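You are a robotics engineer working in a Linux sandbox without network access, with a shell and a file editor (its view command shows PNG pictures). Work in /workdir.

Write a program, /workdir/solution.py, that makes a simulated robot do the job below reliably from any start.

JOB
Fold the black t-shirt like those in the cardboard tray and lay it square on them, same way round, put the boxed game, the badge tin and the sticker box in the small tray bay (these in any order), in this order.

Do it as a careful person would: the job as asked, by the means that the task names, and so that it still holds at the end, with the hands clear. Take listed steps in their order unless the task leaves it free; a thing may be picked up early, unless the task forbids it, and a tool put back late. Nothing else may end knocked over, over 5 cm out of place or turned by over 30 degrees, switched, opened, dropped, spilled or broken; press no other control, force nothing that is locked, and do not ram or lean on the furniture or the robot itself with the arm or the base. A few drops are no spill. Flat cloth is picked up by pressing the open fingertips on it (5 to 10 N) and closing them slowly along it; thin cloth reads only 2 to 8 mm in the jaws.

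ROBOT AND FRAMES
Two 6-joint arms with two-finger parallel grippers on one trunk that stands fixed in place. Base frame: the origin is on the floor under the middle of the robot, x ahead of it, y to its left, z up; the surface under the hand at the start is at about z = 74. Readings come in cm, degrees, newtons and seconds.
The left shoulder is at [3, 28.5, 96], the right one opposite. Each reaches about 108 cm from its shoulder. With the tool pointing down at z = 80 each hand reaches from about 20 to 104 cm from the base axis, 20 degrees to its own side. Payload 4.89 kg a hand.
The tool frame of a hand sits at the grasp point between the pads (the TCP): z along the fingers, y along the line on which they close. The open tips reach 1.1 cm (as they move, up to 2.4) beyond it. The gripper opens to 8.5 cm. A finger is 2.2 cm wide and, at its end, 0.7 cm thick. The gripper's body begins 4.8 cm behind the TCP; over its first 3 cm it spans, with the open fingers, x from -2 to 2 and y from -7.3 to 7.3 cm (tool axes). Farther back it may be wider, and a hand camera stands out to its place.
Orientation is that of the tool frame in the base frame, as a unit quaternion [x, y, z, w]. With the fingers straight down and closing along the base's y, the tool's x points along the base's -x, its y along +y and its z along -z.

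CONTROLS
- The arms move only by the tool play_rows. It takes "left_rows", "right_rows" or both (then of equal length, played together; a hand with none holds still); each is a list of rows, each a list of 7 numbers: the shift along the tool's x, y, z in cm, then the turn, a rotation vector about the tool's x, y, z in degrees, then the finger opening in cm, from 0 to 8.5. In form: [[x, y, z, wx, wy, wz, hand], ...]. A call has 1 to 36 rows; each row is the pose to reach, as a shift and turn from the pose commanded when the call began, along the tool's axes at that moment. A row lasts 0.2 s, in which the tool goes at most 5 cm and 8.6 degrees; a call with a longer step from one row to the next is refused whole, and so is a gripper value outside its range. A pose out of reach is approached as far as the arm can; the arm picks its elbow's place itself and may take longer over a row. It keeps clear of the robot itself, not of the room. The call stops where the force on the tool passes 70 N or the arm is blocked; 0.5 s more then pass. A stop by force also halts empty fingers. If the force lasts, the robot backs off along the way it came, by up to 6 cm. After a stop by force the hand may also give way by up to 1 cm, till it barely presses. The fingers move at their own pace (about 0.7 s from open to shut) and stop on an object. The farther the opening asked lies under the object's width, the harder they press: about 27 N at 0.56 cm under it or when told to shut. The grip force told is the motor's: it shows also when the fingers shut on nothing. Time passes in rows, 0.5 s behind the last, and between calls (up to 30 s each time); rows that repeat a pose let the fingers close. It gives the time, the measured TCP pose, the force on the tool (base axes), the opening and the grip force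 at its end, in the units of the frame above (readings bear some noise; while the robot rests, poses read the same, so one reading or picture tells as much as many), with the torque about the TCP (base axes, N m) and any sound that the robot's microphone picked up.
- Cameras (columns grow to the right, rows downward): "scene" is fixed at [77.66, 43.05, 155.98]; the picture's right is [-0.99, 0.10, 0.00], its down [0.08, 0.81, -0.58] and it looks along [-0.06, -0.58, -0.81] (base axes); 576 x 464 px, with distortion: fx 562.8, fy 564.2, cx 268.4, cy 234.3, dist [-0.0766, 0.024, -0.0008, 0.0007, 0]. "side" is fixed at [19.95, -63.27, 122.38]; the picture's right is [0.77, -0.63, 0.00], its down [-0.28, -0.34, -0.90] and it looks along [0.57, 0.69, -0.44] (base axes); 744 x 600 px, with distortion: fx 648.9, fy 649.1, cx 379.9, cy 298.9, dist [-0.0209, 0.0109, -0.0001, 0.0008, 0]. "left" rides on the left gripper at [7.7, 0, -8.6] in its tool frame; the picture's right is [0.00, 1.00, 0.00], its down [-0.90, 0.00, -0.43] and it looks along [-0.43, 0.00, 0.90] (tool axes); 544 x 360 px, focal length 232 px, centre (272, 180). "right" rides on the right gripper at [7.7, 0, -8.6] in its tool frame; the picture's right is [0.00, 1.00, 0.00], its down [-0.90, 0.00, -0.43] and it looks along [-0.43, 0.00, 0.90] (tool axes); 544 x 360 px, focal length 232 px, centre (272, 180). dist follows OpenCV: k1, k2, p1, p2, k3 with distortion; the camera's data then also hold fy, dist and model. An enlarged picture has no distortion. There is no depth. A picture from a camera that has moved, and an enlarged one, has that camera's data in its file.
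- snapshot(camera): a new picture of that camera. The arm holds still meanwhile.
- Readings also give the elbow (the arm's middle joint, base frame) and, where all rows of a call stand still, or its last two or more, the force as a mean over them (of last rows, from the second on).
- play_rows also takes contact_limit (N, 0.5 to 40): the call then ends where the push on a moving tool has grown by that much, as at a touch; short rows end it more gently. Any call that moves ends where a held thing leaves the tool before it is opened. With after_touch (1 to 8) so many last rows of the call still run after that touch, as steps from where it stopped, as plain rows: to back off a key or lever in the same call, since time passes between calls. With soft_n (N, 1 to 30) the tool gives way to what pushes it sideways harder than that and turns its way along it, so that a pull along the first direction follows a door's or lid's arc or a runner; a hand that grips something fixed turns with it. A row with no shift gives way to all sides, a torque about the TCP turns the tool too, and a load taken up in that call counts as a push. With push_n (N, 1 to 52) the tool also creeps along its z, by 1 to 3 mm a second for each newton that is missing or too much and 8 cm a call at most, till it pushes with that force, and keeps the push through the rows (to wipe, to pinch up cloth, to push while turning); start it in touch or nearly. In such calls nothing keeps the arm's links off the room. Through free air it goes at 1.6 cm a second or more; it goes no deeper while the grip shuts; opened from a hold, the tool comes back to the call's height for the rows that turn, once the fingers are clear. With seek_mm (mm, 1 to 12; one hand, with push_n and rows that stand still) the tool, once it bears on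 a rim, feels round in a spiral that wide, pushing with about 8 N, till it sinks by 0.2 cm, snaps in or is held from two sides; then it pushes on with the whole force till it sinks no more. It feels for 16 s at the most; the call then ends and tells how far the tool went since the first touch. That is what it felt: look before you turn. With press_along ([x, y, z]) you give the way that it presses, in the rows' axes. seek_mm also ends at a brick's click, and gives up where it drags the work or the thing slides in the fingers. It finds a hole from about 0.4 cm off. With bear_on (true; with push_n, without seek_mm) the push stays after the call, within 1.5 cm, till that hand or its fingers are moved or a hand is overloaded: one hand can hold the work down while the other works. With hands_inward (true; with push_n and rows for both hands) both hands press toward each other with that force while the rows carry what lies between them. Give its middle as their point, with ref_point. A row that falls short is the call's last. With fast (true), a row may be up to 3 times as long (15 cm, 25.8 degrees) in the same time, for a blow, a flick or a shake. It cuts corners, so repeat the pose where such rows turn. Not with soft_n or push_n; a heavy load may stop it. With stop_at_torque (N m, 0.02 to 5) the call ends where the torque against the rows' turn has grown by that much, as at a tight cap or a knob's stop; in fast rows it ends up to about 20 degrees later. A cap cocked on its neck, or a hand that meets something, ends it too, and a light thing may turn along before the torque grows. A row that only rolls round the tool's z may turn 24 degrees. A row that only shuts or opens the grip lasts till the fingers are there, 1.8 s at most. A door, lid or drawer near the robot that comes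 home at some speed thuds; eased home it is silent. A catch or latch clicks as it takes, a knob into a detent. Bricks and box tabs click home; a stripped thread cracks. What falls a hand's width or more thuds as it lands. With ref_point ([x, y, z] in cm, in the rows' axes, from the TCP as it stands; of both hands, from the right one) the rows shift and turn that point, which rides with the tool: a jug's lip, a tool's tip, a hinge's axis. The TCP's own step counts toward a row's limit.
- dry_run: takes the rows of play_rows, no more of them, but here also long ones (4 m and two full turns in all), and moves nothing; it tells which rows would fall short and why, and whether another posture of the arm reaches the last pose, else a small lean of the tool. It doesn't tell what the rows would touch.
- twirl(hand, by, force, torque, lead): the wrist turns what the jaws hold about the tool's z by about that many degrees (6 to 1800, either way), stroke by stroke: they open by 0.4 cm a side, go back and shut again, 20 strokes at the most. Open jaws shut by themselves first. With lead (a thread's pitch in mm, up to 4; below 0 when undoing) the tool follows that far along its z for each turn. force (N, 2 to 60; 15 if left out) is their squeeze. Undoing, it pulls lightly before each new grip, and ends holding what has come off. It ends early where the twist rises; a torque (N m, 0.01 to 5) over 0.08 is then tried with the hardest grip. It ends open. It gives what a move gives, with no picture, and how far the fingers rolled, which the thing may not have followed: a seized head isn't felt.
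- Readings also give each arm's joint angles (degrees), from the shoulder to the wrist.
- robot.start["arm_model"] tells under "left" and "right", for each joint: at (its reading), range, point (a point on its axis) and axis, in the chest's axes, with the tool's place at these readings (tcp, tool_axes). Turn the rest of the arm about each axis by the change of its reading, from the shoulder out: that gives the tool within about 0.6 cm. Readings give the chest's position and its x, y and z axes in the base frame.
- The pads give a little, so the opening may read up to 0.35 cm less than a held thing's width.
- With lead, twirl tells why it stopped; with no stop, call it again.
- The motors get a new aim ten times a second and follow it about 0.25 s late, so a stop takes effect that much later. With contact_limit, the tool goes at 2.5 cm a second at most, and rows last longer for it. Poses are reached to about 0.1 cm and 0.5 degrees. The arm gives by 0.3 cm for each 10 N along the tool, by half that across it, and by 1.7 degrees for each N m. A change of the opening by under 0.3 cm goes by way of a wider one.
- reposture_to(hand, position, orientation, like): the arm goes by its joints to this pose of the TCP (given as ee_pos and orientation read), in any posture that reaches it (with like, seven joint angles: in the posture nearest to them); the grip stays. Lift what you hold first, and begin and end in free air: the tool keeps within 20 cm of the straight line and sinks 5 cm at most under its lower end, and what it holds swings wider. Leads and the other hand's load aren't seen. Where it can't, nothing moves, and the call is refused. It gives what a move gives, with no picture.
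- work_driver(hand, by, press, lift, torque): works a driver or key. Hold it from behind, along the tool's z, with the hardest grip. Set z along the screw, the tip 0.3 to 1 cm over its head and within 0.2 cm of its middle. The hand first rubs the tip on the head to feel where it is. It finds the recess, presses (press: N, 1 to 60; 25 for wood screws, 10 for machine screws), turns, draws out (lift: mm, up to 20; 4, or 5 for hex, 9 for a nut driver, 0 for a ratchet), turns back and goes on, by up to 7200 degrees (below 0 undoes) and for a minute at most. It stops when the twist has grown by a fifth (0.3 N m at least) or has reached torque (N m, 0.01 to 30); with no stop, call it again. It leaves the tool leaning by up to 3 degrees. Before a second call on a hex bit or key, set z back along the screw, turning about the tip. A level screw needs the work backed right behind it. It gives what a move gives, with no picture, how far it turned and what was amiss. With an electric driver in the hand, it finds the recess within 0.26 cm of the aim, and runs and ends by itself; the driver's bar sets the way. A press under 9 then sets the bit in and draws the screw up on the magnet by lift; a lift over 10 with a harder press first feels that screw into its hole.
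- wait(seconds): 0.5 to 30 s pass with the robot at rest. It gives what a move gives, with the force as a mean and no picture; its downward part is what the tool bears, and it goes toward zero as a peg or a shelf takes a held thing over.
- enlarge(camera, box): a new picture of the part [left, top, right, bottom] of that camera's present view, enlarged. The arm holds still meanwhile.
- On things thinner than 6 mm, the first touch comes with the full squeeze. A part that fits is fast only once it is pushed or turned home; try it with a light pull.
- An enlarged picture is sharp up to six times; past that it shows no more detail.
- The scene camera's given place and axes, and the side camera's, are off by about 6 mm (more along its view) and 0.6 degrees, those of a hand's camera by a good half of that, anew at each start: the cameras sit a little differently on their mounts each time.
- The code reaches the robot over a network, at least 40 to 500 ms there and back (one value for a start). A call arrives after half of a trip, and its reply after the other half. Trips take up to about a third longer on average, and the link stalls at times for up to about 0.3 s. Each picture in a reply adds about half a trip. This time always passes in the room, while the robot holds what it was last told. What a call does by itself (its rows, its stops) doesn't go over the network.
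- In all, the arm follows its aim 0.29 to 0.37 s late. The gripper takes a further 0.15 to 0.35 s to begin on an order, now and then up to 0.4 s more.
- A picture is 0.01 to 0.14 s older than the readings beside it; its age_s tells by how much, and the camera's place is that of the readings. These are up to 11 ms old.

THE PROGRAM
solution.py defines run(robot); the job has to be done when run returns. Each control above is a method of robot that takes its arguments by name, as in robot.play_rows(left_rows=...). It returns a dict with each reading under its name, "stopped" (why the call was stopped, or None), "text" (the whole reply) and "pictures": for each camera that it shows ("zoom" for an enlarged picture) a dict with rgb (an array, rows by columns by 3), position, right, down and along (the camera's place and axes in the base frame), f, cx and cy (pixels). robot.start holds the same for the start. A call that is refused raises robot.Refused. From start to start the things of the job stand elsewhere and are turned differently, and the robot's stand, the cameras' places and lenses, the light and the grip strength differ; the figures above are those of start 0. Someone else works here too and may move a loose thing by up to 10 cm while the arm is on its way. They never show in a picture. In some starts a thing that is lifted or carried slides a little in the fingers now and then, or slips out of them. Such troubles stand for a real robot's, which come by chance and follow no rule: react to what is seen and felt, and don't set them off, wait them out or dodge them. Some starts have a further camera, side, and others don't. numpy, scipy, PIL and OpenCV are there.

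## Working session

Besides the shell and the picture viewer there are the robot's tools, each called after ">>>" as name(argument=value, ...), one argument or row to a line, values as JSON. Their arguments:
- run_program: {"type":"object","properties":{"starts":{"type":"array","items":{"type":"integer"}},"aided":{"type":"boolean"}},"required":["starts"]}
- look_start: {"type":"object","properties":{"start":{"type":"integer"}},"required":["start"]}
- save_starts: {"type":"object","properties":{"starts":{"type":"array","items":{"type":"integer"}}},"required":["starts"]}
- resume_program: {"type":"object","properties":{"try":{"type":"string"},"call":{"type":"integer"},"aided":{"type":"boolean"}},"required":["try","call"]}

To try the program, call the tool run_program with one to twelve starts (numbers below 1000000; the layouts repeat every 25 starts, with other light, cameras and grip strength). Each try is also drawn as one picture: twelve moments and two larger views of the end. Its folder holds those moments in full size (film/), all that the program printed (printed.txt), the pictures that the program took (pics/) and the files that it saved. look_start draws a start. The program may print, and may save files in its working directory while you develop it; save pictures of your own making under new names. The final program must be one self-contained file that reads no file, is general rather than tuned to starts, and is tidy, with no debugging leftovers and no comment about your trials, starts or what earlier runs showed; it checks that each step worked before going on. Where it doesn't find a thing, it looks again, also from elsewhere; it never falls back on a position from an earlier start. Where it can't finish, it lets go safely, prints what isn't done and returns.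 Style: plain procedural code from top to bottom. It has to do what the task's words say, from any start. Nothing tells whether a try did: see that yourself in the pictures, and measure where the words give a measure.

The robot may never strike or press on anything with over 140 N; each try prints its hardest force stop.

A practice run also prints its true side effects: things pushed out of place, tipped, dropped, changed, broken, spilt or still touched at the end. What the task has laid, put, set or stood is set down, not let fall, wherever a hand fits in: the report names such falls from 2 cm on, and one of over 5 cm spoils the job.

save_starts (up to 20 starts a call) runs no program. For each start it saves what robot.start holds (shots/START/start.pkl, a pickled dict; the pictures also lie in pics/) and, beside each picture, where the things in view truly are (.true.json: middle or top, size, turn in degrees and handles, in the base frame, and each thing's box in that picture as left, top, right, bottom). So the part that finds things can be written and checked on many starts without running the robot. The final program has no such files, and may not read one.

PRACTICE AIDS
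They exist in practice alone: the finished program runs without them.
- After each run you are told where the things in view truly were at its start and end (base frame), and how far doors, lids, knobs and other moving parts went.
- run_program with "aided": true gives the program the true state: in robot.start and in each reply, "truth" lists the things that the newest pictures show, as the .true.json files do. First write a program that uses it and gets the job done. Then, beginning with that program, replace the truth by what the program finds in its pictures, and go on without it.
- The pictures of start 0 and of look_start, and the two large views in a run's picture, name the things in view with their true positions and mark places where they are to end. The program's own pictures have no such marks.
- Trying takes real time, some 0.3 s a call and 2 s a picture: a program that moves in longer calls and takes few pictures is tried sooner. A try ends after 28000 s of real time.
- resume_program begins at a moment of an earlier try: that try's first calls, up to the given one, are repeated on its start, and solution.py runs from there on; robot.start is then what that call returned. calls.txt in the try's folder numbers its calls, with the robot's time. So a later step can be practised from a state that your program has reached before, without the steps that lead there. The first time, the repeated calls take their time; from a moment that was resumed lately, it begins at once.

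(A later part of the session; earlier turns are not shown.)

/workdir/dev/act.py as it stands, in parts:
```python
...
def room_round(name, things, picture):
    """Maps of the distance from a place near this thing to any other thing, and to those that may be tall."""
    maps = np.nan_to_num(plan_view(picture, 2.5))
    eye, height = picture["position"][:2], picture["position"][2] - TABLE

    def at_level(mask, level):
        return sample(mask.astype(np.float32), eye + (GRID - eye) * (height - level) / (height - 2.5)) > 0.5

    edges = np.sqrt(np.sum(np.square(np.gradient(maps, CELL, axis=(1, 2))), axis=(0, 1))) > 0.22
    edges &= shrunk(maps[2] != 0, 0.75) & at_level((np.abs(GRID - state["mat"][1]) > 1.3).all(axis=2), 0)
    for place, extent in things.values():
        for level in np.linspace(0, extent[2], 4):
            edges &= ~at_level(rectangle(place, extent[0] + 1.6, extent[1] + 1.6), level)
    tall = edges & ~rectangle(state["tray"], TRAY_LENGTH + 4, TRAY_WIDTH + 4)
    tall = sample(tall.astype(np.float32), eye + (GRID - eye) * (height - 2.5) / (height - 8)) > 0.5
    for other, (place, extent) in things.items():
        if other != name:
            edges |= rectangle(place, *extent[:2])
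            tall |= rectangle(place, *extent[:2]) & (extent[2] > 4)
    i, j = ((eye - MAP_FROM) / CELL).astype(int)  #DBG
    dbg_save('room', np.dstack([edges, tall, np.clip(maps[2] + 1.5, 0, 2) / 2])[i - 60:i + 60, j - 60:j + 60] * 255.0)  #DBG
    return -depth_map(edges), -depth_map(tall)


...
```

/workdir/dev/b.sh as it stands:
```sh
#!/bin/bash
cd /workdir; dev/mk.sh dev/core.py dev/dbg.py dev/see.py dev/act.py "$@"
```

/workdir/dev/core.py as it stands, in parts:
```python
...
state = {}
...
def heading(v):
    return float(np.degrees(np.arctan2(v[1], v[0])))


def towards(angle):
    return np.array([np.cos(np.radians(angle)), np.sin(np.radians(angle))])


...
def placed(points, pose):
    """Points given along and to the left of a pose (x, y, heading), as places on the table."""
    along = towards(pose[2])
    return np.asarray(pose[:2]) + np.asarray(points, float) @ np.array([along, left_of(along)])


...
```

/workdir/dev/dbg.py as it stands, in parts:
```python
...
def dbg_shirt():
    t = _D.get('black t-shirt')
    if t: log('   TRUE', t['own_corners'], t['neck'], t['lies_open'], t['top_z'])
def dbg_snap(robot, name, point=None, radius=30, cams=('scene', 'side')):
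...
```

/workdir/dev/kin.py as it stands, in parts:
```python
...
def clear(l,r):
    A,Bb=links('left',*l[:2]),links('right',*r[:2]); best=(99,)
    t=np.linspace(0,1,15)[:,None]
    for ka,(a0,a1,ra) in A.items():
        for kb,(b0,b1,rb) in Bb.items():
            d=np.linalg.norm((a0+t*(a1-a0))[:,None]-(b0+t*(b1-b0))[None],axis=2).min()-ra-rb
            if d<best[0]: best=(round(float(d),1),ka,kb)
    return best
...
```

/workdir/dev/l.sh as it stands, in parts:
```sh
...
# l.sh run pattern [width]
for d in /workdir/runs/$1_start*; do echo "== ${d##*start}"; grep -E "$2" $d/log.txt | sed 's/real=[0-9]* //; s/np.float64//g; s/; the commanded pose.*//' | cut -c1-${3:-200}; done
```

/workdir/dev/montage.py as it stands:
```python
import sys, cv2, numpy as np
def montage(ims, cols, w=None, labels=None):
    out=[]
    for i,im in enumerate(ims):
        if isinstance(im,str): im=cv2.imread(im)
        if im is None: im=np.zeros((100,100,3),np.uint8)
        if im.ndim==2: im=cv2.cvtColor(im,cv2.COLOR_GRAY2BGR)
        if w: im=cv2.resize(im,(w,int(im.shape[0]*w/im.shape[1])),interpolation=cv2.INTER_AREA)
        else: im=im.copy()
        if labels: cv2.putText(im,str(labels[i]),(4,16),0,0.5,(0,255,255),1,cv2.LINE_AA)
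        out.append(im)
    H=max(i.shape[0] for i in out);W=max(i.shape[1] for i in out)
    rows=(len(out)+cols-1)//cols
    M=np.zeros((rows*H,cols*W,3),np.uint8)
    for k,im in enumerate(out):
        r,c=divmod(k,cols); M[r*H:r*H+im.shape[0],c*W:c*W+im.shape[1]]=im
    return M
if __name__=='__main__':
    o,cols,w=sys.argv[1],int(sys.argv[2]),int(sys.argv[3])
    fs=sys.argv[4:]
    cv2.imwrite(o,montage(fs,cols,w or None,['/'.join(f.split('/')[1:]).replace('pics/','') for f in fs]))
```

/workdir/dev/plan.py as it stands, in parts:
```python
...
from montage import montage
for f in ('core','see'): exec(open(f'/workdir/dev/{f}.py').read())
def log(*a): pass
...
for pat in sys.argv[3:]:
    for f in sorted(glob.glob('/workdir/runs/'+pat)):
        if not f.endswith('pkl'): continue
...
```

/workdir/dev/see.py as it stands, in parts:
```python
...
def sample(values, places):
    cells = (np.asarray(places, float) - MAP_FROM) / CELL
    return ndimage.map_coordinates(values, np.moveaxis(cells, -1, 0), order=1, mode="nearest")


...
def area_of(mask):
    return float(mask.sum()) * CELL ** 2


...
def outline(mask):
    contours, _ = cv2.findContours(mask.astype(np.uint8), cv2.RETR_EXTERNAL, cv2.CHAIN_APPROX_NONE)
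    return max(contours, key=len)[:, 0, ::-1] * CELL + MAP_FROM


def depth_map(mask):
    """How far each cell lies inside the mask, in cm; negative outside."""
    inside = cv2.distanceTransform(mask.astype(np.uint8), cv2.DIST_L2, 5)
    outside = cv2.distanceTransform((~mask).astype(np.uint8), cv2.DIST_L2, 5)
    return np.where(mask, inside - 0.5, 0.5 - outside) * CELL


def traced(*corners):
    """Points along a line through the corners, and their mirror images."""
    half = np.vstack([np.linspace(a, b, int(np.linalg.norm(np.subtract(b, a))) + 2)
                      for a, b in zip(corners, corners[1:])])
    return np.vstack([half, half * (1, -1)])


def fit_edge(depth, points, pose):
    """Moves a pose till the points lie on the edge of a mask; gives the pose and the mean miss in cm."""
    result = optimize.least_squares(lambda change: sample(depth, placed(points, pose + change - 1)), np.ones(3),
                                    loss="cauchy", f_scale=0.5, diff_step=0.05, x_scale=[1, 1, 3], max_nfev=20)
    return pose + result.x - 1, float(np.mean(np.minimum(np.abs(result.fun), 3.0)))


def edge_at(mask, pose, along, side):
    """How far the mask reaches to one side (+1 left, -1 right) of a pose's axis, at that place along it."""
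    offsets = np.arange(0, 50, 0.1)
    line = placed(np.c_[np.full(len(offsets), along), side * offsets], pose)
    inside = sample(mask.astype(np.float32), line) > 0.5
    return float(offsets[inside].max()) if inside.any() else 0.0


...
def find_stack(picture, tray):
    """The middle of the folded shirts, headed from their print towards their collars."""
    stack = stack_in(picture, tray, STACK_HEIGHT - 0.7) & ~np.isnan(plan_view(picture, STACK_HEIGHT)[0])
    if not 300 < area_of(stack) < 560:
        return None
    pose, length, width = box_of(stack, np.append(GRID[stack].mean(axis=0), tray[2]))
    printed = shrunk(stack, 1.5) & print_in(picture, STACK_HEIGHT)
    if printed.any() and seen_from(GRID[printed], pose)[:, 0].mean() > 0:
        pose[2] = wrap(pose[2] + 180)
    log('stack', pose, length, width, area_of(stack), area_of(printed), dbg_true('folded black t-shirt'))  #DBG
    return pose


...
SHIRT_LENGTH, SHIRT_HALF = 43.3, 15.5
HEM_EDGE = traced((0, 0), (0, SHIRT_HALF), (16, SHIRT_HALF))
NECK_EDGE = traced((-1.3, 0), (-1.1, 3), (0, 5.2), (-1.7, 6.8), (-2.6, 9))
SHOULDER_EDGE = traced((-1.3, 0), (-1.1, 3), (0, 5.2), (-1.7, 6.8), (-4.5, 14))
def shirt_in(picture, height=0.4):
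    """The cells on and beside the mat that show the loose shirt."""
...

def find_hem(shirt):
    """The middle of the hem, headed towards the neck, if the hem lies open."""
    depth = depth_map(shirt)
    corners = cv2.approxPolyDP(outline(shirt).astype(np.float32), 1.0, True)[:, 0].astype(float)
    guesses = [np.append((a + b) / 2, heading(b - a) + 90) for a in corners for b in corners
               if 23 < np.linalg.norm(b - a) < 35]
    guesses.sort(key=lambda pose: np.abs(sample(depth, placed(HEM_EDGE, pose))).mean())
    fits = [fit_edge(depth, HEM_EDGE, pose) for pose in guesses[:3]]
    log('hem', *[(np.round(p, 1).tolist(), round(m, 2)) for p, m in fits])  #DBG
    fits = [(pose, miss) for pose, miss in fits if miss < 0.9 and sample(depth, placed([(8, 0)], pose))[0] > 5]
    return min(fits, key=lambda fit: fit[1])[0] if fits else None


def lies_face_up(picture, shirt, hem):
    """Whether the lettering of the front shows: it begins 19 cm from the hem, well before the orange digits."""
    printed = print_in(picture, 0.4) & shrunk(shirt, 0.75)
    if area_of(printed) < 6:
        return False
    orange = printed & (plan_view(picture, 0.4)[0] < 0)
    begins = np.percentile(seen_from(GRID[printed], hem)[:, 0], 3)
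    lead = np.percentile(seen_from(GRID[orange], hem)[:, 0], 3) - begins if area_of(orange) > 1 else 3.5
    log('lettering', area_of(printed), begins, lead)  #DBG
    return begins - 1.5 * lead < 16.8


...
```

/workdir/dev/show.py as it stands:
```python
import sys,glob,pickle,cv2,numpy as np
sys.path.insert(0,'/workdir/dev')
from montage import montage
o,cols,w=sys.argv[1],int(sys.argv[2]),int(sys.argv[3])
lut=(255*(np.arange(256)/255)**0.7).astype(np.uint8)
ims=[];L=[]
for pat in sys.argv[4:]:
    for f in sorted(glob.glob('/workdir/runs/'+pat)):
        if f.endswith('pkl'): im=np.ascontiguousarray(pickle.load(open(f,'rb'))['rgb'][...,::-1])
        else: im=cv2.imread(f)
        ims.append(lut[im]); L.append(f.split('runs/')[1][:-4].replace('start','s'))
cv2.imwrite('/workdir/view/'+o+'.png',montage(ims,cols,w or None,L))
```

View /workdir/view/out.png

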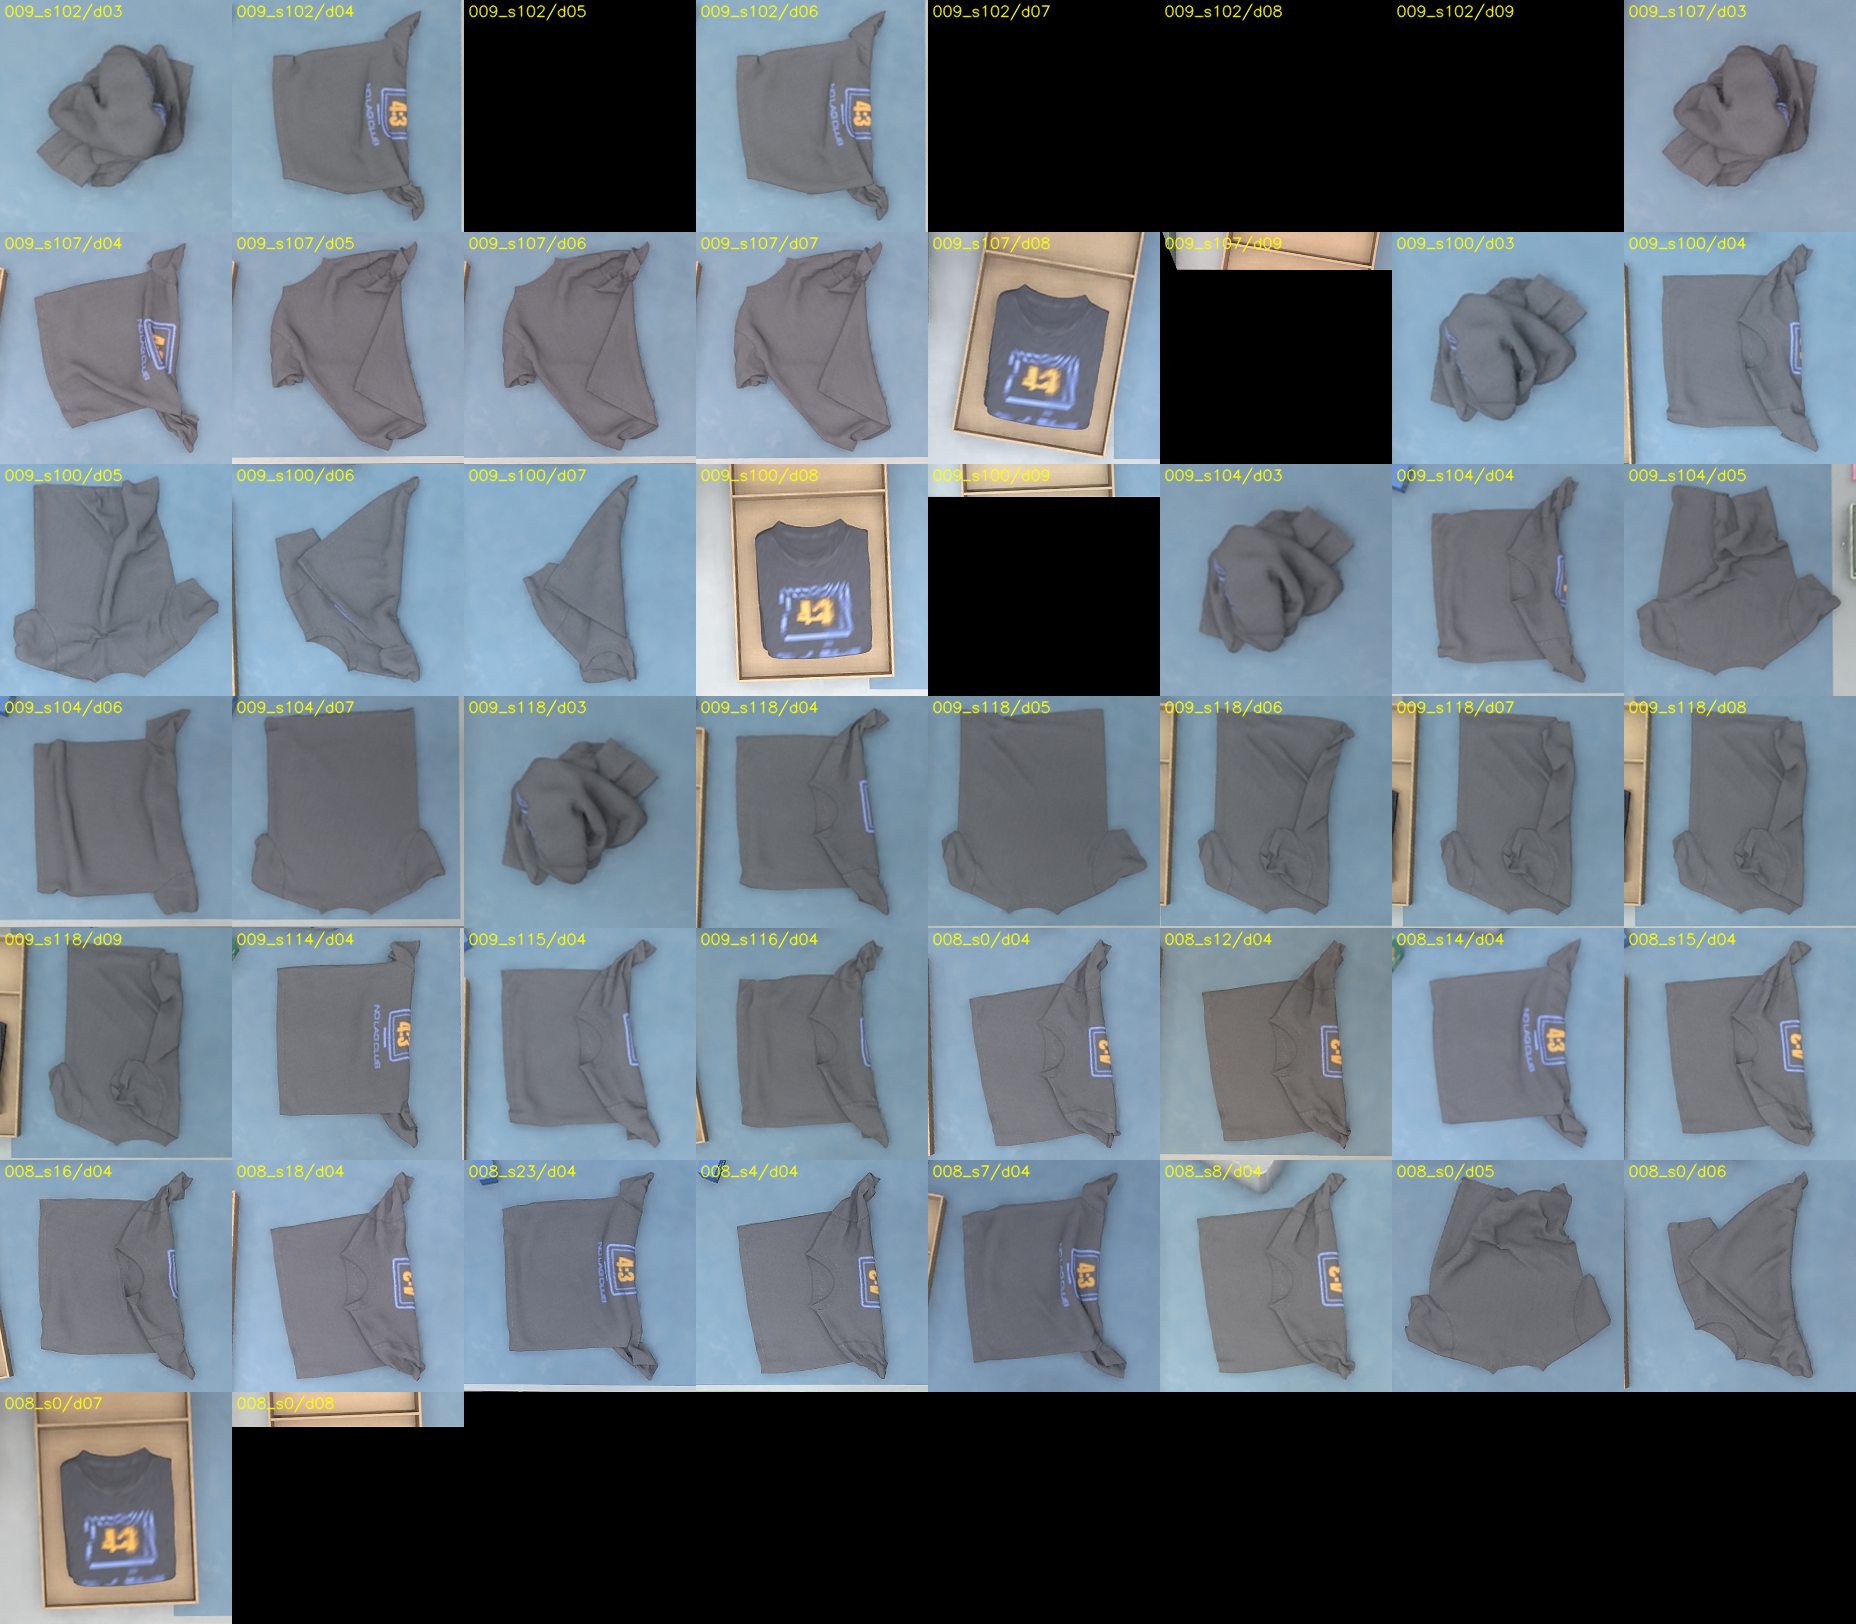

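```bash
cd /workdir && cp dev/act.py dev/act_009.py && cp dev/see.py dev/see_009.py && python3 - <<'EOF'
s=open('dev/see.py').read()
a=s.index('def find_hem(shirt):'); b=s.index('def lies_face_up')
s=s[:a]+'''def find_hem(shirt, facing):
    """The middle of the hem, headed towards the neck, if the hem lies open on the side that faces that way."""
    edge = outline(shirt)
    a, b = (edge[np.argmax(edge @ towards(facing + turn))] for turn in (-45, 45))
    half = np.linalg.norm(b - a) / 2 + 0.3
    if area_of(shirt) < 750 or not 12 < half < 17:
        return None
    hem, miss = fit_edge(depth_map(shirt), traced((0, 0), (0, half), (16, SHIRT_HALF)),
                         np.append((a + b) / 2, heading(b - a) + 90))
    log('hem', hem, half, miss, area_of(shirt))  #DBG
    return hem if miss < 0.9 else None


def find_neck(shirt):
    """The middle of the collar, headed away from the shirt, if it shows in the outline."""
    depth, edge = depth_map(shirt), outline(shirt)[::4]
    guesses = [np.append((a + b) / 2, heading(b - a) + 90)
               for a in edge for b in edge[np.abs(np.linalg.norm(edge - a, axis=1) - 10.4) < 0.6]]
    guesses.sort(key=lambda pose: np.abs(sample(depth, placed(NECK_EDGE, pose))).mean())
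    neck, miss = min((fit_edge(depth, NECK_EDGE, pose) for pose in guesses[:4]), key=lambda fit: fit[1],
                     default=(None, 9.0))
    log('neck', neck, miss)  #DBG
    return neck if miss < 0.22 else None


'''+s[b:]
s=s.replace("HEM_EDGE = traced((0, 0), (0, SHIRT_HALF), (16, SHIRT_HALF))\n","")
open('dev/see.py','w').write(s)
EOF
cat > dev/t4.py <<'EOF'
import sys,glob,pickle,time,numpy as np
for f in ('core','see'): exec(open(f'/workdir/dev/{f}.py').read())
out=[]
def log(*a): out.append(a)
for f in sorted(sum([glob.glob('/workdir/runs/'+p) for p in sys.argv[1:]],[])):
    p=pickle.load(open(f,'rb'))
    if 'position' not in p or p['position'][2]<139 or p.get('tray') is None: continue
    state.update(mat=p['mat'],tray=p['tray']); s=shirt_in(p)
    if s is None: continue
    out.clear(); t=p['truth'].get('black t-shirt'); c=np.array(t['own_corners'])[:,:2]; line=f.split('runs/')[1][:-14].replace('start','')+f' A{area_of(s):.0f}'
    for facing in (90,0):
        out.clear(); find_hem(s,facing)
        if out: line+=f' | hem{facing} half {out[0][2]:.1f} miss {out[0][3]:.2f} err {np.linalg.norm(out[0][1][:2]-c[:2].mean(0)):.1f}'
    out.clear(); find_neck(s); line+=f' | neck miss {out[0][2]:.2f} err {np.linalg.norm(out[0][1][:2]-t["neck"][:2]):.0f}'
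    print(line)
EOF
python3 dev/t4.py '009*/d*look_with.pkl' '008_start0/d*look_with.pkl' | awk '{printf "%s\n",$0}'; cat dev/mock.py dev/t2.py
```

```text
008_0/d03 A286 | neck miss 0.33 err 16
008_0/d04 A916 | hem90 half 15.7 miss 0.31 err 1.1 | hem0 half 15.9 miss 1.12 err 21.6 | neck miss 0.36 err 13
008_0/d05 A1146 | neck miss 0.16 err 2
008_0/d06 A772 | hem0 half 15.7 miss 1.10 err 3.4 | neck miss 0.20 err 2
009_100/d03 A283 | neck miss 0.33 err 16
009_100/d04 A950 | hem90 half 15.3 miss 0.35 err 1.3 | hem0 half 15.9 miss 0.89 err 20.9 | neck miss 0.25 err 13
009_100/d05 A1229 | hem0 half 13.1 miss 0.67 err 1.6 | neck miss 0.28 err 2
009_100/d06 A761 | hem0 half 16.2 miss 1.22 err 5.5 | neck miss 0.25 err 2
009_100/d07 A531 | neck miss 0.33 err 32
009_102/d03 A275 | neck miss 0.24 err 6
009_102/d04 A889 | hem90 half 13.1 miss 0.39 err 2.5 | hem0 half 16.3 miss 0.95 err 18.2 | neck miss 0.24 err 11
009_102/d06 A889 | hem90 half 13.1 miss 0.40 err 2.6 | hem0 half 16.3 miss 0.94 err 18.1 | neck miss 0.24 err 11
009_104/d03 A283 | neck miss 0.31 err 16
009_104/d04 A911 | hem90 half 15.2 miss 0.32 err 1.2 | hem0 half 15.7 miss 0.96 err 20.8 | neck miss 0.25 err 16
009_104/d05 A1160 | neck miss 0.16 err 2
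009_104/d06 A1054 | hem90 half 15.6 miss 0.26 err 1.2 | hem0 half 16.7 miss 1.20 err 20.2 | neck miss 0.50 err 22
009_104/d07 A1366 | hem0 half 15.9 miss 0.14 err 0.9 | neck miss 0.20 err 2
009_104/d08 A1079 | hem0 half 15.1 miss 0.88 err 0.8 | neck miss 0.22 err 2
009_104/d09 A1036 | hem0 half 12.2 miss 0.94 err 0.3 | neck miss 0.21 err 2
009_104/d10 A738 | neck miss 0.21 err 2
009_104/d11 A699 | neck miss 0.19 err 2
009_104/d13 A377 | neck miss 0.19 err 2
009_107/d03 A271 | neck miss 0.24 err 6
009_107/d04 A856 | hem90 half 13.9 miss 0.57 err 0.8 | hem0 half 16.5 miss 0.77 err 20.2 | neck miss 0.44 err 16
009_107/d05 A966 | hem0 half 15.1 miss 1.25 err 33.3 | neck miss 0.12 err 1
009_107/d06 A966 | hem0 half 15.1 miss 1.25 err 33.2 | neck miss 0.12 err 1
009_107/d07 A966 | hem0 half 15.1 miss 1.25 err 33.2 | neck miss 0.12 err 1
009_108/d03 A288 | neck miss 0.31 err 16
009_108/d04 A927 | hem90 half 14.9 miss 0.40 err 1.7 | hem0 half 15.9 miss 0.96 err 20.3 | neck miss 0.40 err 16
009_108/d05 A1324 | hem0 half 15.3 miss 0.16 err 0.9 | neck miss 0.37 err 11
009_108/d06 A1116 | hem0 half 13.3 miss 0.63 err 1.0 | neck miss 0.39 err 27
009_108/d07 A851 | neck miss 0.32 err 2
009_108/d09 A434 | neck miss 0.38 err 15
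009_114/d03 A278 | neck miss 0.24 err 5
009_114/d04 A967 | hem90 half 15.7 miss 0.28 err 0.9 | hem0 half 15.7 miss 0.71 err 21.1 | neck miss 0.36 err 9
009_114/d05 A1368 | hem0 half 15.9 miss 0.14 err 0.6 | neck miss 0.59 err 23
009_114/d06 A1054 | hem0 half 14.4 miss 0.94 err 2.5 | neck miss 0.60 err 23
009_114/d07 A1008 | neck miss 0.59 err 23
009_114/d08 A749 | neck miss 0.40 err 30
009_114/d10 A388 | neck miss 0.43 err 15
009_115/d03 A286 | neck miss 0.32 err 15
009_115/d04 A892 | hem90 half 15.6 miss 0.34 err 0.7 | hem0 half 16.0 miss 1.04 err 21.6 | neck miss 0.26 err 13
009_115/d05 A1418 | hem0 half 16.1 miss 0.13 err 0.3 | neck miss 0.20 err 1
009_115/d06 A1055 | hem0 half 12.2 miss 0.99 err 0.6 | neck miss 0.23 err 1
009_115/d07 A769 | neck miss 0.22 err 1
009_115/d09 A379 | neck miss 0.19 err 1
009_116/d03 A290 | neck miss 0.32 err 16
009_116/d04 A931 | hem90 half 15.4 miss 0.32 err 1.1 | hem0 half 15.7 miss 1.06 err 20.8 | neck miss 0.35 err 12
009_116/d05 A1385 | hem0 half 15.8 miss 0.16 err 0.6 | neck miss 0.20 err 2
009_116/d06 A1141 | hem0 half 13.6 miss 0.73 err 1.6 | neck miss 0.21 err 2
009_116/d07 A847 | neck miss 0.17 err 2
009_116/d08 A798 | neck miss 0.16 err 2
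009_116/d10 A406 | neck miss 0.22 err 2
009_118/d03 A285 | neck miss 0.32 err 15
009_118/d04 A926 | hem90 half 15.4 miss 0.40 err 0.6 | hem0 half 15.9 miss 0.98 err 21.5 | neck miss 0.34 err 13
009_118/d05 A1407 | hem0 half 15.4 miss 0.22 err 0.3 | neck miss 0.20 err 1
009_118/d06 A1061 | hem0 half 15.0 miss 0.92 err 1.9 | neck miss 0.22 err 1
009_118/d07 A1029 | neck miss 0.20 err 1
009_118/d08 A1028 | hem0 half 12.0 miss 0.82 err 3.2 | neck miss 0.21 err 1
009_118/d09 A1028 | neck miss 0.21 err 1
009_123/d03 A282 | neck miss 0.23 err 6
009_123/d04 A957 | hem90 half 15.5 miss 0.28 err 0.7 | neck miss 0.30 err 10
009_123/d05 A1406 | hem0 half 15.4 miss 0.15 err 0.9 | neck miss 0.61 err 25
009_123/d06 A1130 | hem0 half 12.3 miss 0.81 err 1.2 | neck miss 0.60 err 25
009_123/d07 A819 | neck miss 0.37 err 0
009_123/d09 A422 | neck miss 0.45 err 14
import pickle, numpy as np
from scipy.spatial.transform import Rotation as Rot
import kin
class Refused(Exception): pass
class Mock:
    Refused=Refused
    def __init__(s, start=0):
        s.start=pickle.load(open(f'/workdir/shots/{start}/start.pkl','rb')); s.r=dict(s.start); s.span=44; s.verbose=True
    def play_rows(s, left_rows=None, right_rows=None, fast=False, contact_limit=None, **k):
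        rows={'left':left_rows,'right':right_rows}; n=len(left_rows or right_rows); assert n<=36
        P0={h:(np.array(s.r[h+'_ee_pos']),Rot.from_quat(s.r[h+'_orientation'])) for h in rows}; P=dict(P0)
        worst=(99,); st={h:[] for h in rows}; r=dict(s.r); r['stopped']=None
        for i in range(n):
            for h in rows:
                if rows[h]:
                    w=rows[h][i]; q=(P0[h][0]+P0[h][1].apply(w[:3]),P0[h][1]*Rot.from_rotvec(w[3:6],degrees=True))
                    d=np.linalg.norm(q[0]-P[h][0]); a=np.degrees((P[h][1].inv()*q[1]).magnitude())
                    assert d<=5*(3 if fast else 1) and a<=8.6*(3 if fast else 1),(d,a)
                    P[h]=q; r[h+'_width']=max(w[6],0.35)
                st[h].append(kin.arm_at(h,*P[h]))
            c=kin.clear(P['left'],P['right'])
            if c[0]<worst[0]: worst=c+(i,)
            if contact_limit and left_rows and right_rows and np.linalg.norm(P['left'][0]-P['right'][0])>s.span: r['stopped']='force'; break
        for h in rows: r[h+'_ee_pos']=P[h][0].tolist(); r[h+'_orientation']=P[h][1].as_quat().tolist(); r[h+'_finger_force']=20
        r['t']=round(r['t']+0.2*n+0.8,1); s.r=r
        import sys
        f=sys._getframe(2); nm=f.f_code.co_name+'<'+f.f_back.f_code.co_name
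        if s.verbose: print(f"{nm:26s} t={r['t']:5.1f} n={n:2d}",worst,*[f"{h[0]}: st {min(x[0] for x in st[h]):.0f}..{max(x[0] for x in st[h]):.1f} roll {max(abs(x[1]) for x in st[h]):.0f}" for h in rows])
        s.hist=getattr(s,'hist',[])+[(nm,worst,{h:(min(x[0] for x in st[h]),max(x[0] for x in st[h]),max(abs(x[1]) for x in st[h])) for h in rows})]
        return r
    def enlarge(s,**k): return {'pictures':{'zoom':None}}
    def snapshot(s,camera): return {'pictures':s.start['pictures']}
# kinematic dry run of the cloth steps with synthetic masks
import sys,os,pickle; sys.path.insert(0,'/workdir/dev'); os.chdir('/workdir')
from mock import Mock
exec(open('/workdir/solution.py').read())
os.makedirs('/tmp/m',exist_ok=True); os.chdir('/tmp/m'); open('log.txt','w')
dbg_snap=lambda *a,**k:None; stack_in=lambda *a:rectangle(stack,23,19)
for off,col,st in [((-5,5),(21,-34,0),(37,6,0)),((-5,5),(21.5,-41,9),(38,9,0)),((-5,-5),(23,-44,6),(38,-6,0)),((0,-5),(27,-49,3),(44,-2,-10)),((5,15),(33,-25,0),(53,20,4)),((0,10),(27,-29,3),(45,6,12))]:
  for up in (0,1):
    r=Mock(0); r.verbose=False; set_up(r); off=np.array(off); state['mat']=np.array([off+(26,-68),off+(82,-11.4)]); stack=np.array(st,float); state['tray']=stack+(6,0,0)
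    view=lambda *a:None; find_stack=lambda *a:stack; place_for_shirt=lambda room:np.array(col,float); room=np.full(MAP_SHAPE,20.)
    axis=np.array(col,float); P=lambda a:np.append(placed((a,0),axis),axis[2]); strip=rectangle(P(22),43,18); shirt_in=lambda *a:rectangle(P(11.5),22,19)
    look_at_shirt(r); spread_out(r,{'left':off+(43,-22.),'right':off+(54,-41.)},room); look_at_shirt(r)
    c=[off*(0.4,1)+(34,-25.),off*(0.4,1)+(62.4,-23.)] if not up else [off*(0.4,1)+(66,-21.),off*(0.4,1)+(37.6,-22.)]
    lay_by_hem(r,dict(zip(HANDS,c)),room,up); look_at_shirt(r)
    if not up:
        flat=rectangle(P(22),43,40)
        for sd in (1,-1): fold_over(r,flat,axis,sd,11.5); look_at_shirt(r)
        fold_in_half(r,strip,axis); lay_on_stack(r,axis[2])
    print(off,col,up,r.r['t'])
    for nm,w,d in r.hist:
        if w[0]<4 or any(v[0]<17.5 or v[1]>80 or v[2]>168 for v in d.values()): print('   ',nm,w,{h[0]:np.round(v).astype(int).tolist() for h,v in d.items()})
```

```bash
cd /workdir && cat > /tmp/n.py <<'EOF'
import sys,glob,pickle,time,numpy as np
for f in ('core','see'): exec(open(f'/workdir/dev/{f}.py').read())
def log(*a): pass
R=[]
for f in ['009_start104/d07','009_start115/d05','009_start116/d05','009_start118/d05','009_start107/d05','008_start0/d06','009_start100/d06','009_start100/d05']:
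    p=pickle.load(open(f'/workdir/runs/{f}_look_with.pkl','rb')); state.update(mat=p['mat'],tray=p['tray']); s=shirt_in(p)
    o=[]; log=lambda *a:o.append(a); find_neck(s); n=o[0][1]; q=np.append(placed((-8,0),n),n[2]+90)
    r=[(edge_at(s,q,k,-1)+edge_at(s,q,-k,-1))/2-8 for k in np.arange(0,13,0.5)]; R.append(r)
np.set_printoptions(linewidth=200)
print(np.arange(0,13,0.5)); print(np.round(np.median(R,0),1)); print(np.round(np.std(R,0),1))
EOF
python3 /tmp/n.py
```

```text
[ 0.   0.5  1.   1.5  2.   2.5  3.   3.5  4.   4.5  5.   5.5  6.   6.5  7.   7.5  8.   8.5  9.   9.5 10.  10.5 11.  11.5 12.  12.5]
[-1.4 -1.5 -1.4 -1.4 -1.3 -1.3 -1.1 -1.  -0.8 -0.6 -0.4 -0.4 -0.8 -1.1 -1.4 -1.5 -1.8 -2.  -2.3 -2.5 -2.8 -3.  -3.2 -3.4 -3.7 -3.9]
[0.1 0.1 0.1 0.1 0.  0.1 0.1 0.1 0.1 0.1 0.1 0.1 0.1 0.1 0.1 0.1 0.1 0.1 0.2 0.2 0.2 0.2 0.2 0.3 0.3 0.4]
```

```bash
cd /workdir && python3 - <<'EOF'
s=open('dev/see.py').read()
s=s.replace("NECK_EDGE = traced((-1.3, 0), (-1.1, 3), (0, 5.2), (-1.7, 6.8), (-2.6, 9))","NECK_EDGE = traced((-1.45, 0), (-1.2, 2.9), (-0.35, 5.3), (-1.35, 6.9), (-3.0, 10.5))")
s=s.replace("return neck if miss < 0.22 else None","return neck if miss < 0.2 else None")
open('dev/see.py','w').write(s)
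EOF
python3 dev/t4.py '009*/d*look_with.pkl' '008_start0/d*look_with.pkl' | awk '{print $1, $2, $(NF-2), $NF}' | sort -k3 -n | awk '{printf "%s; ", $0}'
```

```text
008_0/d05 A1146 0.05 2; 008_0/d06 A772 0.06 2; 009_104/d05 A1160 0.06 2; 009_116/d05 A1385 0.07 2; 009_118/d05 A1407 0.07 1; 009_100/d06 A761 0.08 2; 009_104/d07 A1366 0.08 2; 009_115/d05 A1418 0.09 1; 009_116/d06 A1141 0.11 2; 009_107/d07 A966 0.13 1; 009_107/d05 A966 0.14 1; 009_107/d06 A966 0.14 1; 009_100/d05 A1229 0.16 2; 009_116/d07 A847 0.18 2; 009_118/d07 A1029 0.18 2; 009_118/d06 A1061 0.19 2; 009_118/d08 A1028 0.19 2; 009_118/d09 A1028 0.19 2; 009_104/d08 A1079 0.20 2; 009_116/d08 A798 0.20 2; 009_104/d09 A1036 0.21 2; 009_104/d04 A911 0.22 16; 009_102/d04 A889 0.24 11; 009_102/d06 A889 0.24 11; 009_116/d10 A406 0.24 2; 009_115/d04 A892 0.25 13; 009_114/d04 A967 0.26 12; 008_0/d04 A916 0.27 14; 009_100/d04 A950 0.27 13; 009_114/d05 A1368 0.27 10; 009_104/d13 A377 0.28 2; 009_108/d09 A434 0.28 2; 009_123/d04 A957 0.28 9; 009_104/d11 A699 0.29 2; 009_114/d07 A1008 0.29 9; 009_116/d04 A931 0.30 11; 009_104/d10 A738 0.31 2; 009_115/d09 A379 0.31 1; 009_115/d06 A1055 0.32 1; 009_108/d07 A851 0.33 2; 009_123/d09 A422 0.33 2; 009_104/d06 A1054 0.34 12; 009_118/d04 A926 0.34 13; 009_123/d05 A1406 0.36 27; 009_100/d07 A531 0.37 27; 009_114/d06 A1054 0.37 13; 009_123/d03 A282 0.37 6; 009_108/d04 A927 0.38 13; 009_102/d03 A275 0.40 6; 009_107/d03 A271 0.40 6; 009_115/d07 A769 0.40 42; 009_104/d03 A283 0.41 16; 009_114/d03 A278 0.41 5; 009_114/d08 A749 0.41 34; 009_115/d03 A286 0.41 15; 009_116/d03 A290 0.41 16; 009_100/d03 A283 0.42 16; 009_108/d05 A1324 0.42 27; 009_108/d06 A1116 0.42 27; 009_118/d03 A285 0.42 15; 009_123/d06 A1130 0.42 31; 009_108/d03 A288 0.43 16; 008_0/d03 A286 0.44 16; 009_123/d07 A819 0.48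 1; 009_114/d10 A388 0.50 15; 009_107/d04 A856 0.51 9; 
```

```bash
cd /workdir && sed -i 's/return neck if miss < 0.2 else None/return neck if miss < 0.18 else None/' dev/see.py && sed -n 22,42p runs/009_start102/log.txt | sed 's/real=[0-9]* //; s/F\[[^]]*\]//g' | cut -c1-330; grep -h -o "stopped.*" runs/009_start10[27]/log.txt | sed 's/[0-9.]\+/N/g' | sort | uniq -c | cut -c1-250
```

```text
   TRUE [[63.8, -26.5, 75.1], [38.8, -31.4, 74.2], [30.3, -56.3, 75.6], [70.8, -56.1, 75.4]] [49.9, -45.3, 74.5] 0.62 77.7
hem ([65.6, -40.0, 189.1], 0.74) ([50.7, -54.9, 91.3], 0.5) ([65.6, -40.0, 189.1], 0.74)
lettering 66.31 1.46 -0.57
lay {'left': array([ 36.46173814, -54.98469618]), 'right': array([ 64.85471916, -54.35332558])} [21.25, -41.88, 3.0] -88.27
[go_to] t=50.2 n=11 l:[38.9, -27.7, 18.0] e28.6  w4.01 g0.0 r:[57.1, -49.3, 27.6] e19.8  w4.01 g0.0 stops so far: 1 | stopped in row 10 (left hand): the arm was blocked (arm near the other arm); the commanded pose is now the measured one
[pinch] t=52.0 n=11 l:[38.4, -36.9, 11.9] e21.3  w4.01 g0.0 r:[60.0, -50.8, 17.8] e17.8  w4.01 g0.0 left hand out of reach, approached as far as the arm can: row 4 (row 4: the arm would meet the other arm; short by 0.5 cm and 0.0 degrees) | stops so far: 1
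TROUBLE the hands did not get down to the cloth
[go_to] t=53.2 n=9 l:[38.0, -36.8, 12.7] e68.2  w4.01 g0.0 r:[60.0, -50.8, 17.8] e25.3  w4.01 g0.0 left hand out of reach, approached as far as the arm can: row 1 (row 1: the arm would meet the other arm; short by 1.5 cm and 0.0 degrees) | stops so far: 1
[go_to] t=55.1 n=9 l:[37.6, -36.8, 13.7] e68.2  w8.52 g0.0 r:[60.0, -50.8, 18.9] e48.0  w8.53 g0.1 left hand out of reach, approached as far as the arm can: row 1 (row 1: the arm would meet the other arm; short by 1.4 cm and 0.0 degrees) | stops so far: 1
PIC 5 look_with
   TRUE [[63.8, -26.5, 75.1], [38.8, -31.4, 74.2], [30.3, -56.3, 75.6], [70.8, -56.1, 75.4]] [49.9, -45.3, 74.5] 0.62 77.7
hem ([67.3, -44.4, 195.7], 1.13) ([67.3, -44.4, 195.7], 1.13) ([60.2, -54.8, 86.6], 1.18)
spread {'left': array([ 46.87238986, -35.74510854]), 'right': array([ 68.87761014, -55.25489146])} [51.5, -19.88] 138.44
[go_to] t=56.9 n=10 l:[37.6, -36.8, 13.7] e10.0  w8.52 g0.0 r:[60.0, -50.8, 18.9] e10.6  w8.53 g0.1 left hand out of reach, approached as far as the arm can: row 1 (row 1: the arm would meet the other arm; short by 0.3 cm and 0.0 degrees) | stops so far: 1
[pinch] t=58.8 n=20 l:[38.5, -36.8, 12.1] e14.4  w4.02 g0.1 r:[60.0, -50.8, 17.8] e19.5  w4.05 g0.1 right hand out of reach, approached as far as the arm can: row 1 (row 1: the arm would meet the other arm; short by 1.0 cm and 7.0 degrees) | stops so far: 1
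TROUBLE the hands did not get down to the cloth
[go_to] t=61.6 n=9 l:[43.9, 26.8, 36.3] e0.6  w8.51 g0.0 r:[44.0, -40.9, 35.8] e0.3  w8.54 g0.0 stops so far: 1
[go_to] t=63.4 n=4 r:[42.5, -39.2, 61.8] e0.4  w8.54 g0.1 stops so far: 1
PIC 6 look_with
   TRUE [[63.8, -26.5, 75.1], [38.8, -31.4, 74.2], [30.3, -56.3, 75.6], [70.8, -56.1, 75.4]] [49.9, -45.3, 74.5] 0.62 77.7
hem ([65.6, -40.0, 189.0], 0.74) ([50.8, -54.9, 91.8], 0.52) ([65.6, -40.0, 189.0], 0.74)
      2 stopped in row N (left hand): the arm was blocked (arm near the other arm); the commanded pose is now the measured one
      2 stopped in row N (left hand): the force on the tool changed by as much as was asked; the commanded pose now lies on the row's line, as far along as the tool got
      2 stopped in row N (right hand): the force on the tool changed by as much as was asked; the commanded pose now lies on the row's line, as far along as the tool got
```

```bash
cd /workdir && grep -E "^plan|^load" runs/009_start{114,107,118,100}/log.txt | cut -c15-140; for d in runs/00[789]_start*; do for n in "boxed game" "sticker box" "badge tin"; do grep "^$n" $d/log.txt | grep -o "TRUE \[[^]]*\]" | uniq | wc -l; done | tr '\n' ' '; echo -n "${d##*/}; "; done; python3 dev/show.py out 6 300 '009_start1{14,07}/d*room.png' '009_start114/d*room.png' '009_start114/d*look_down*' '009_start118/d*room.png' '009_start118/d*look_down*'
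```

```text
114/log.txt:plan boxed game 3.89 left 324.42 0 2.4 [60.22, 2.57] -87.9
114/log.txt:load boxed game -1.2 0.3
114/log.txt:plan sticker box 5.05 right 390.41 0 5.2 [59.67, 17.56] 92.1
114/log.txt:load sticker box 0.4 -0.6
114/log.txt:plan badge tin 6.21 left 0 0 4.9 [59.94, 10.07] -87.9
114/log.txt:load badge tin 1.2 -0.4
107/log.txt:plan boxed game 8.19 right 354.65 0 5.6 [66.53, 0.53] 80.2
107/log.txt:load boxed game 1.2 -1.0
107/log.txt:plan sticker box 16.39 right 36.55 0 3.6 [65.25, -6.86] 80.2
107/log.txt:load sticker box 0.4 -0.3
107/log.txt:plan badge tin 6.33 left 20 0 4.9 [63.98, -14.25] 80.2
107/log.txt:load badge tin 0.6 -0.2
118/log.txt:plan boxed game 4.56 left 15.18 0 2.4 [63.58, 11.02] -92.12
118/log.txt:load boxed game 0.4 0.2
118/log.txt:plan sticker box 9.78 right 384.13 0 5.2 [63.03, -3.97] 87.88
118/log.txt:load sticker box 1.4 -0.5
118/log.txt:plan badge tin 11.41 left 0 0 4.9 [63.31, 3.52] -92.12
118/log.txt:load badge tin 0.9 -0.2
100/log.txt:plan boxed game 6.13 left 357.86 0 5.6 [65.51, -7.94] -87.79
100/log.txt:load boxed game 0.4 -0.2
100/log.txt:plan sticker box 10.72 left 102.76 0 3.6 [64.93, 7.05] -87.79
100/log.txt:load sticker box 0.0 0.5
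100/log.txt:plan badge tin 17.18 left 340 0 4.9 [65.22, -0.45] -87.79
100/log.txt:load badge tin 0.4 -0.1
0 0 0 007_start0; 0 0 0 007_start10; 0 0 0 007_start13; 0 0 0 007_start14; 0 0 0 007_start16; 0 0 0 007_start17; 0 0 0 007_start19; 0 0 0 007_start2; 0 0 0 007_start20; 0 0 0 007_start21; 0 0 0 007_start22; 0 0 0 007_start3; 2 2 2 008_start0; 2 2 2 008_start12; 2 2 2 008_start14; 2 2 2 008_start15; 2 2 2 008_start16; 2 2 2 008_start18; 0 0 0 008_start23; 7 3 2 008_start4; 2 2 2 008_start7; 2 2 2 008_start8; 2 2 2 009_start100; 0 0 0 009_start102; 0 0 0 009_start104; 2 2 2 009_start107; 0 0 0 009_start108; 2 2 2 009_start114; 0 0 0 009_start115; 0 0 0 009_start116; 2 2 2 009_start118; 0 0 0 009_start123; 
```

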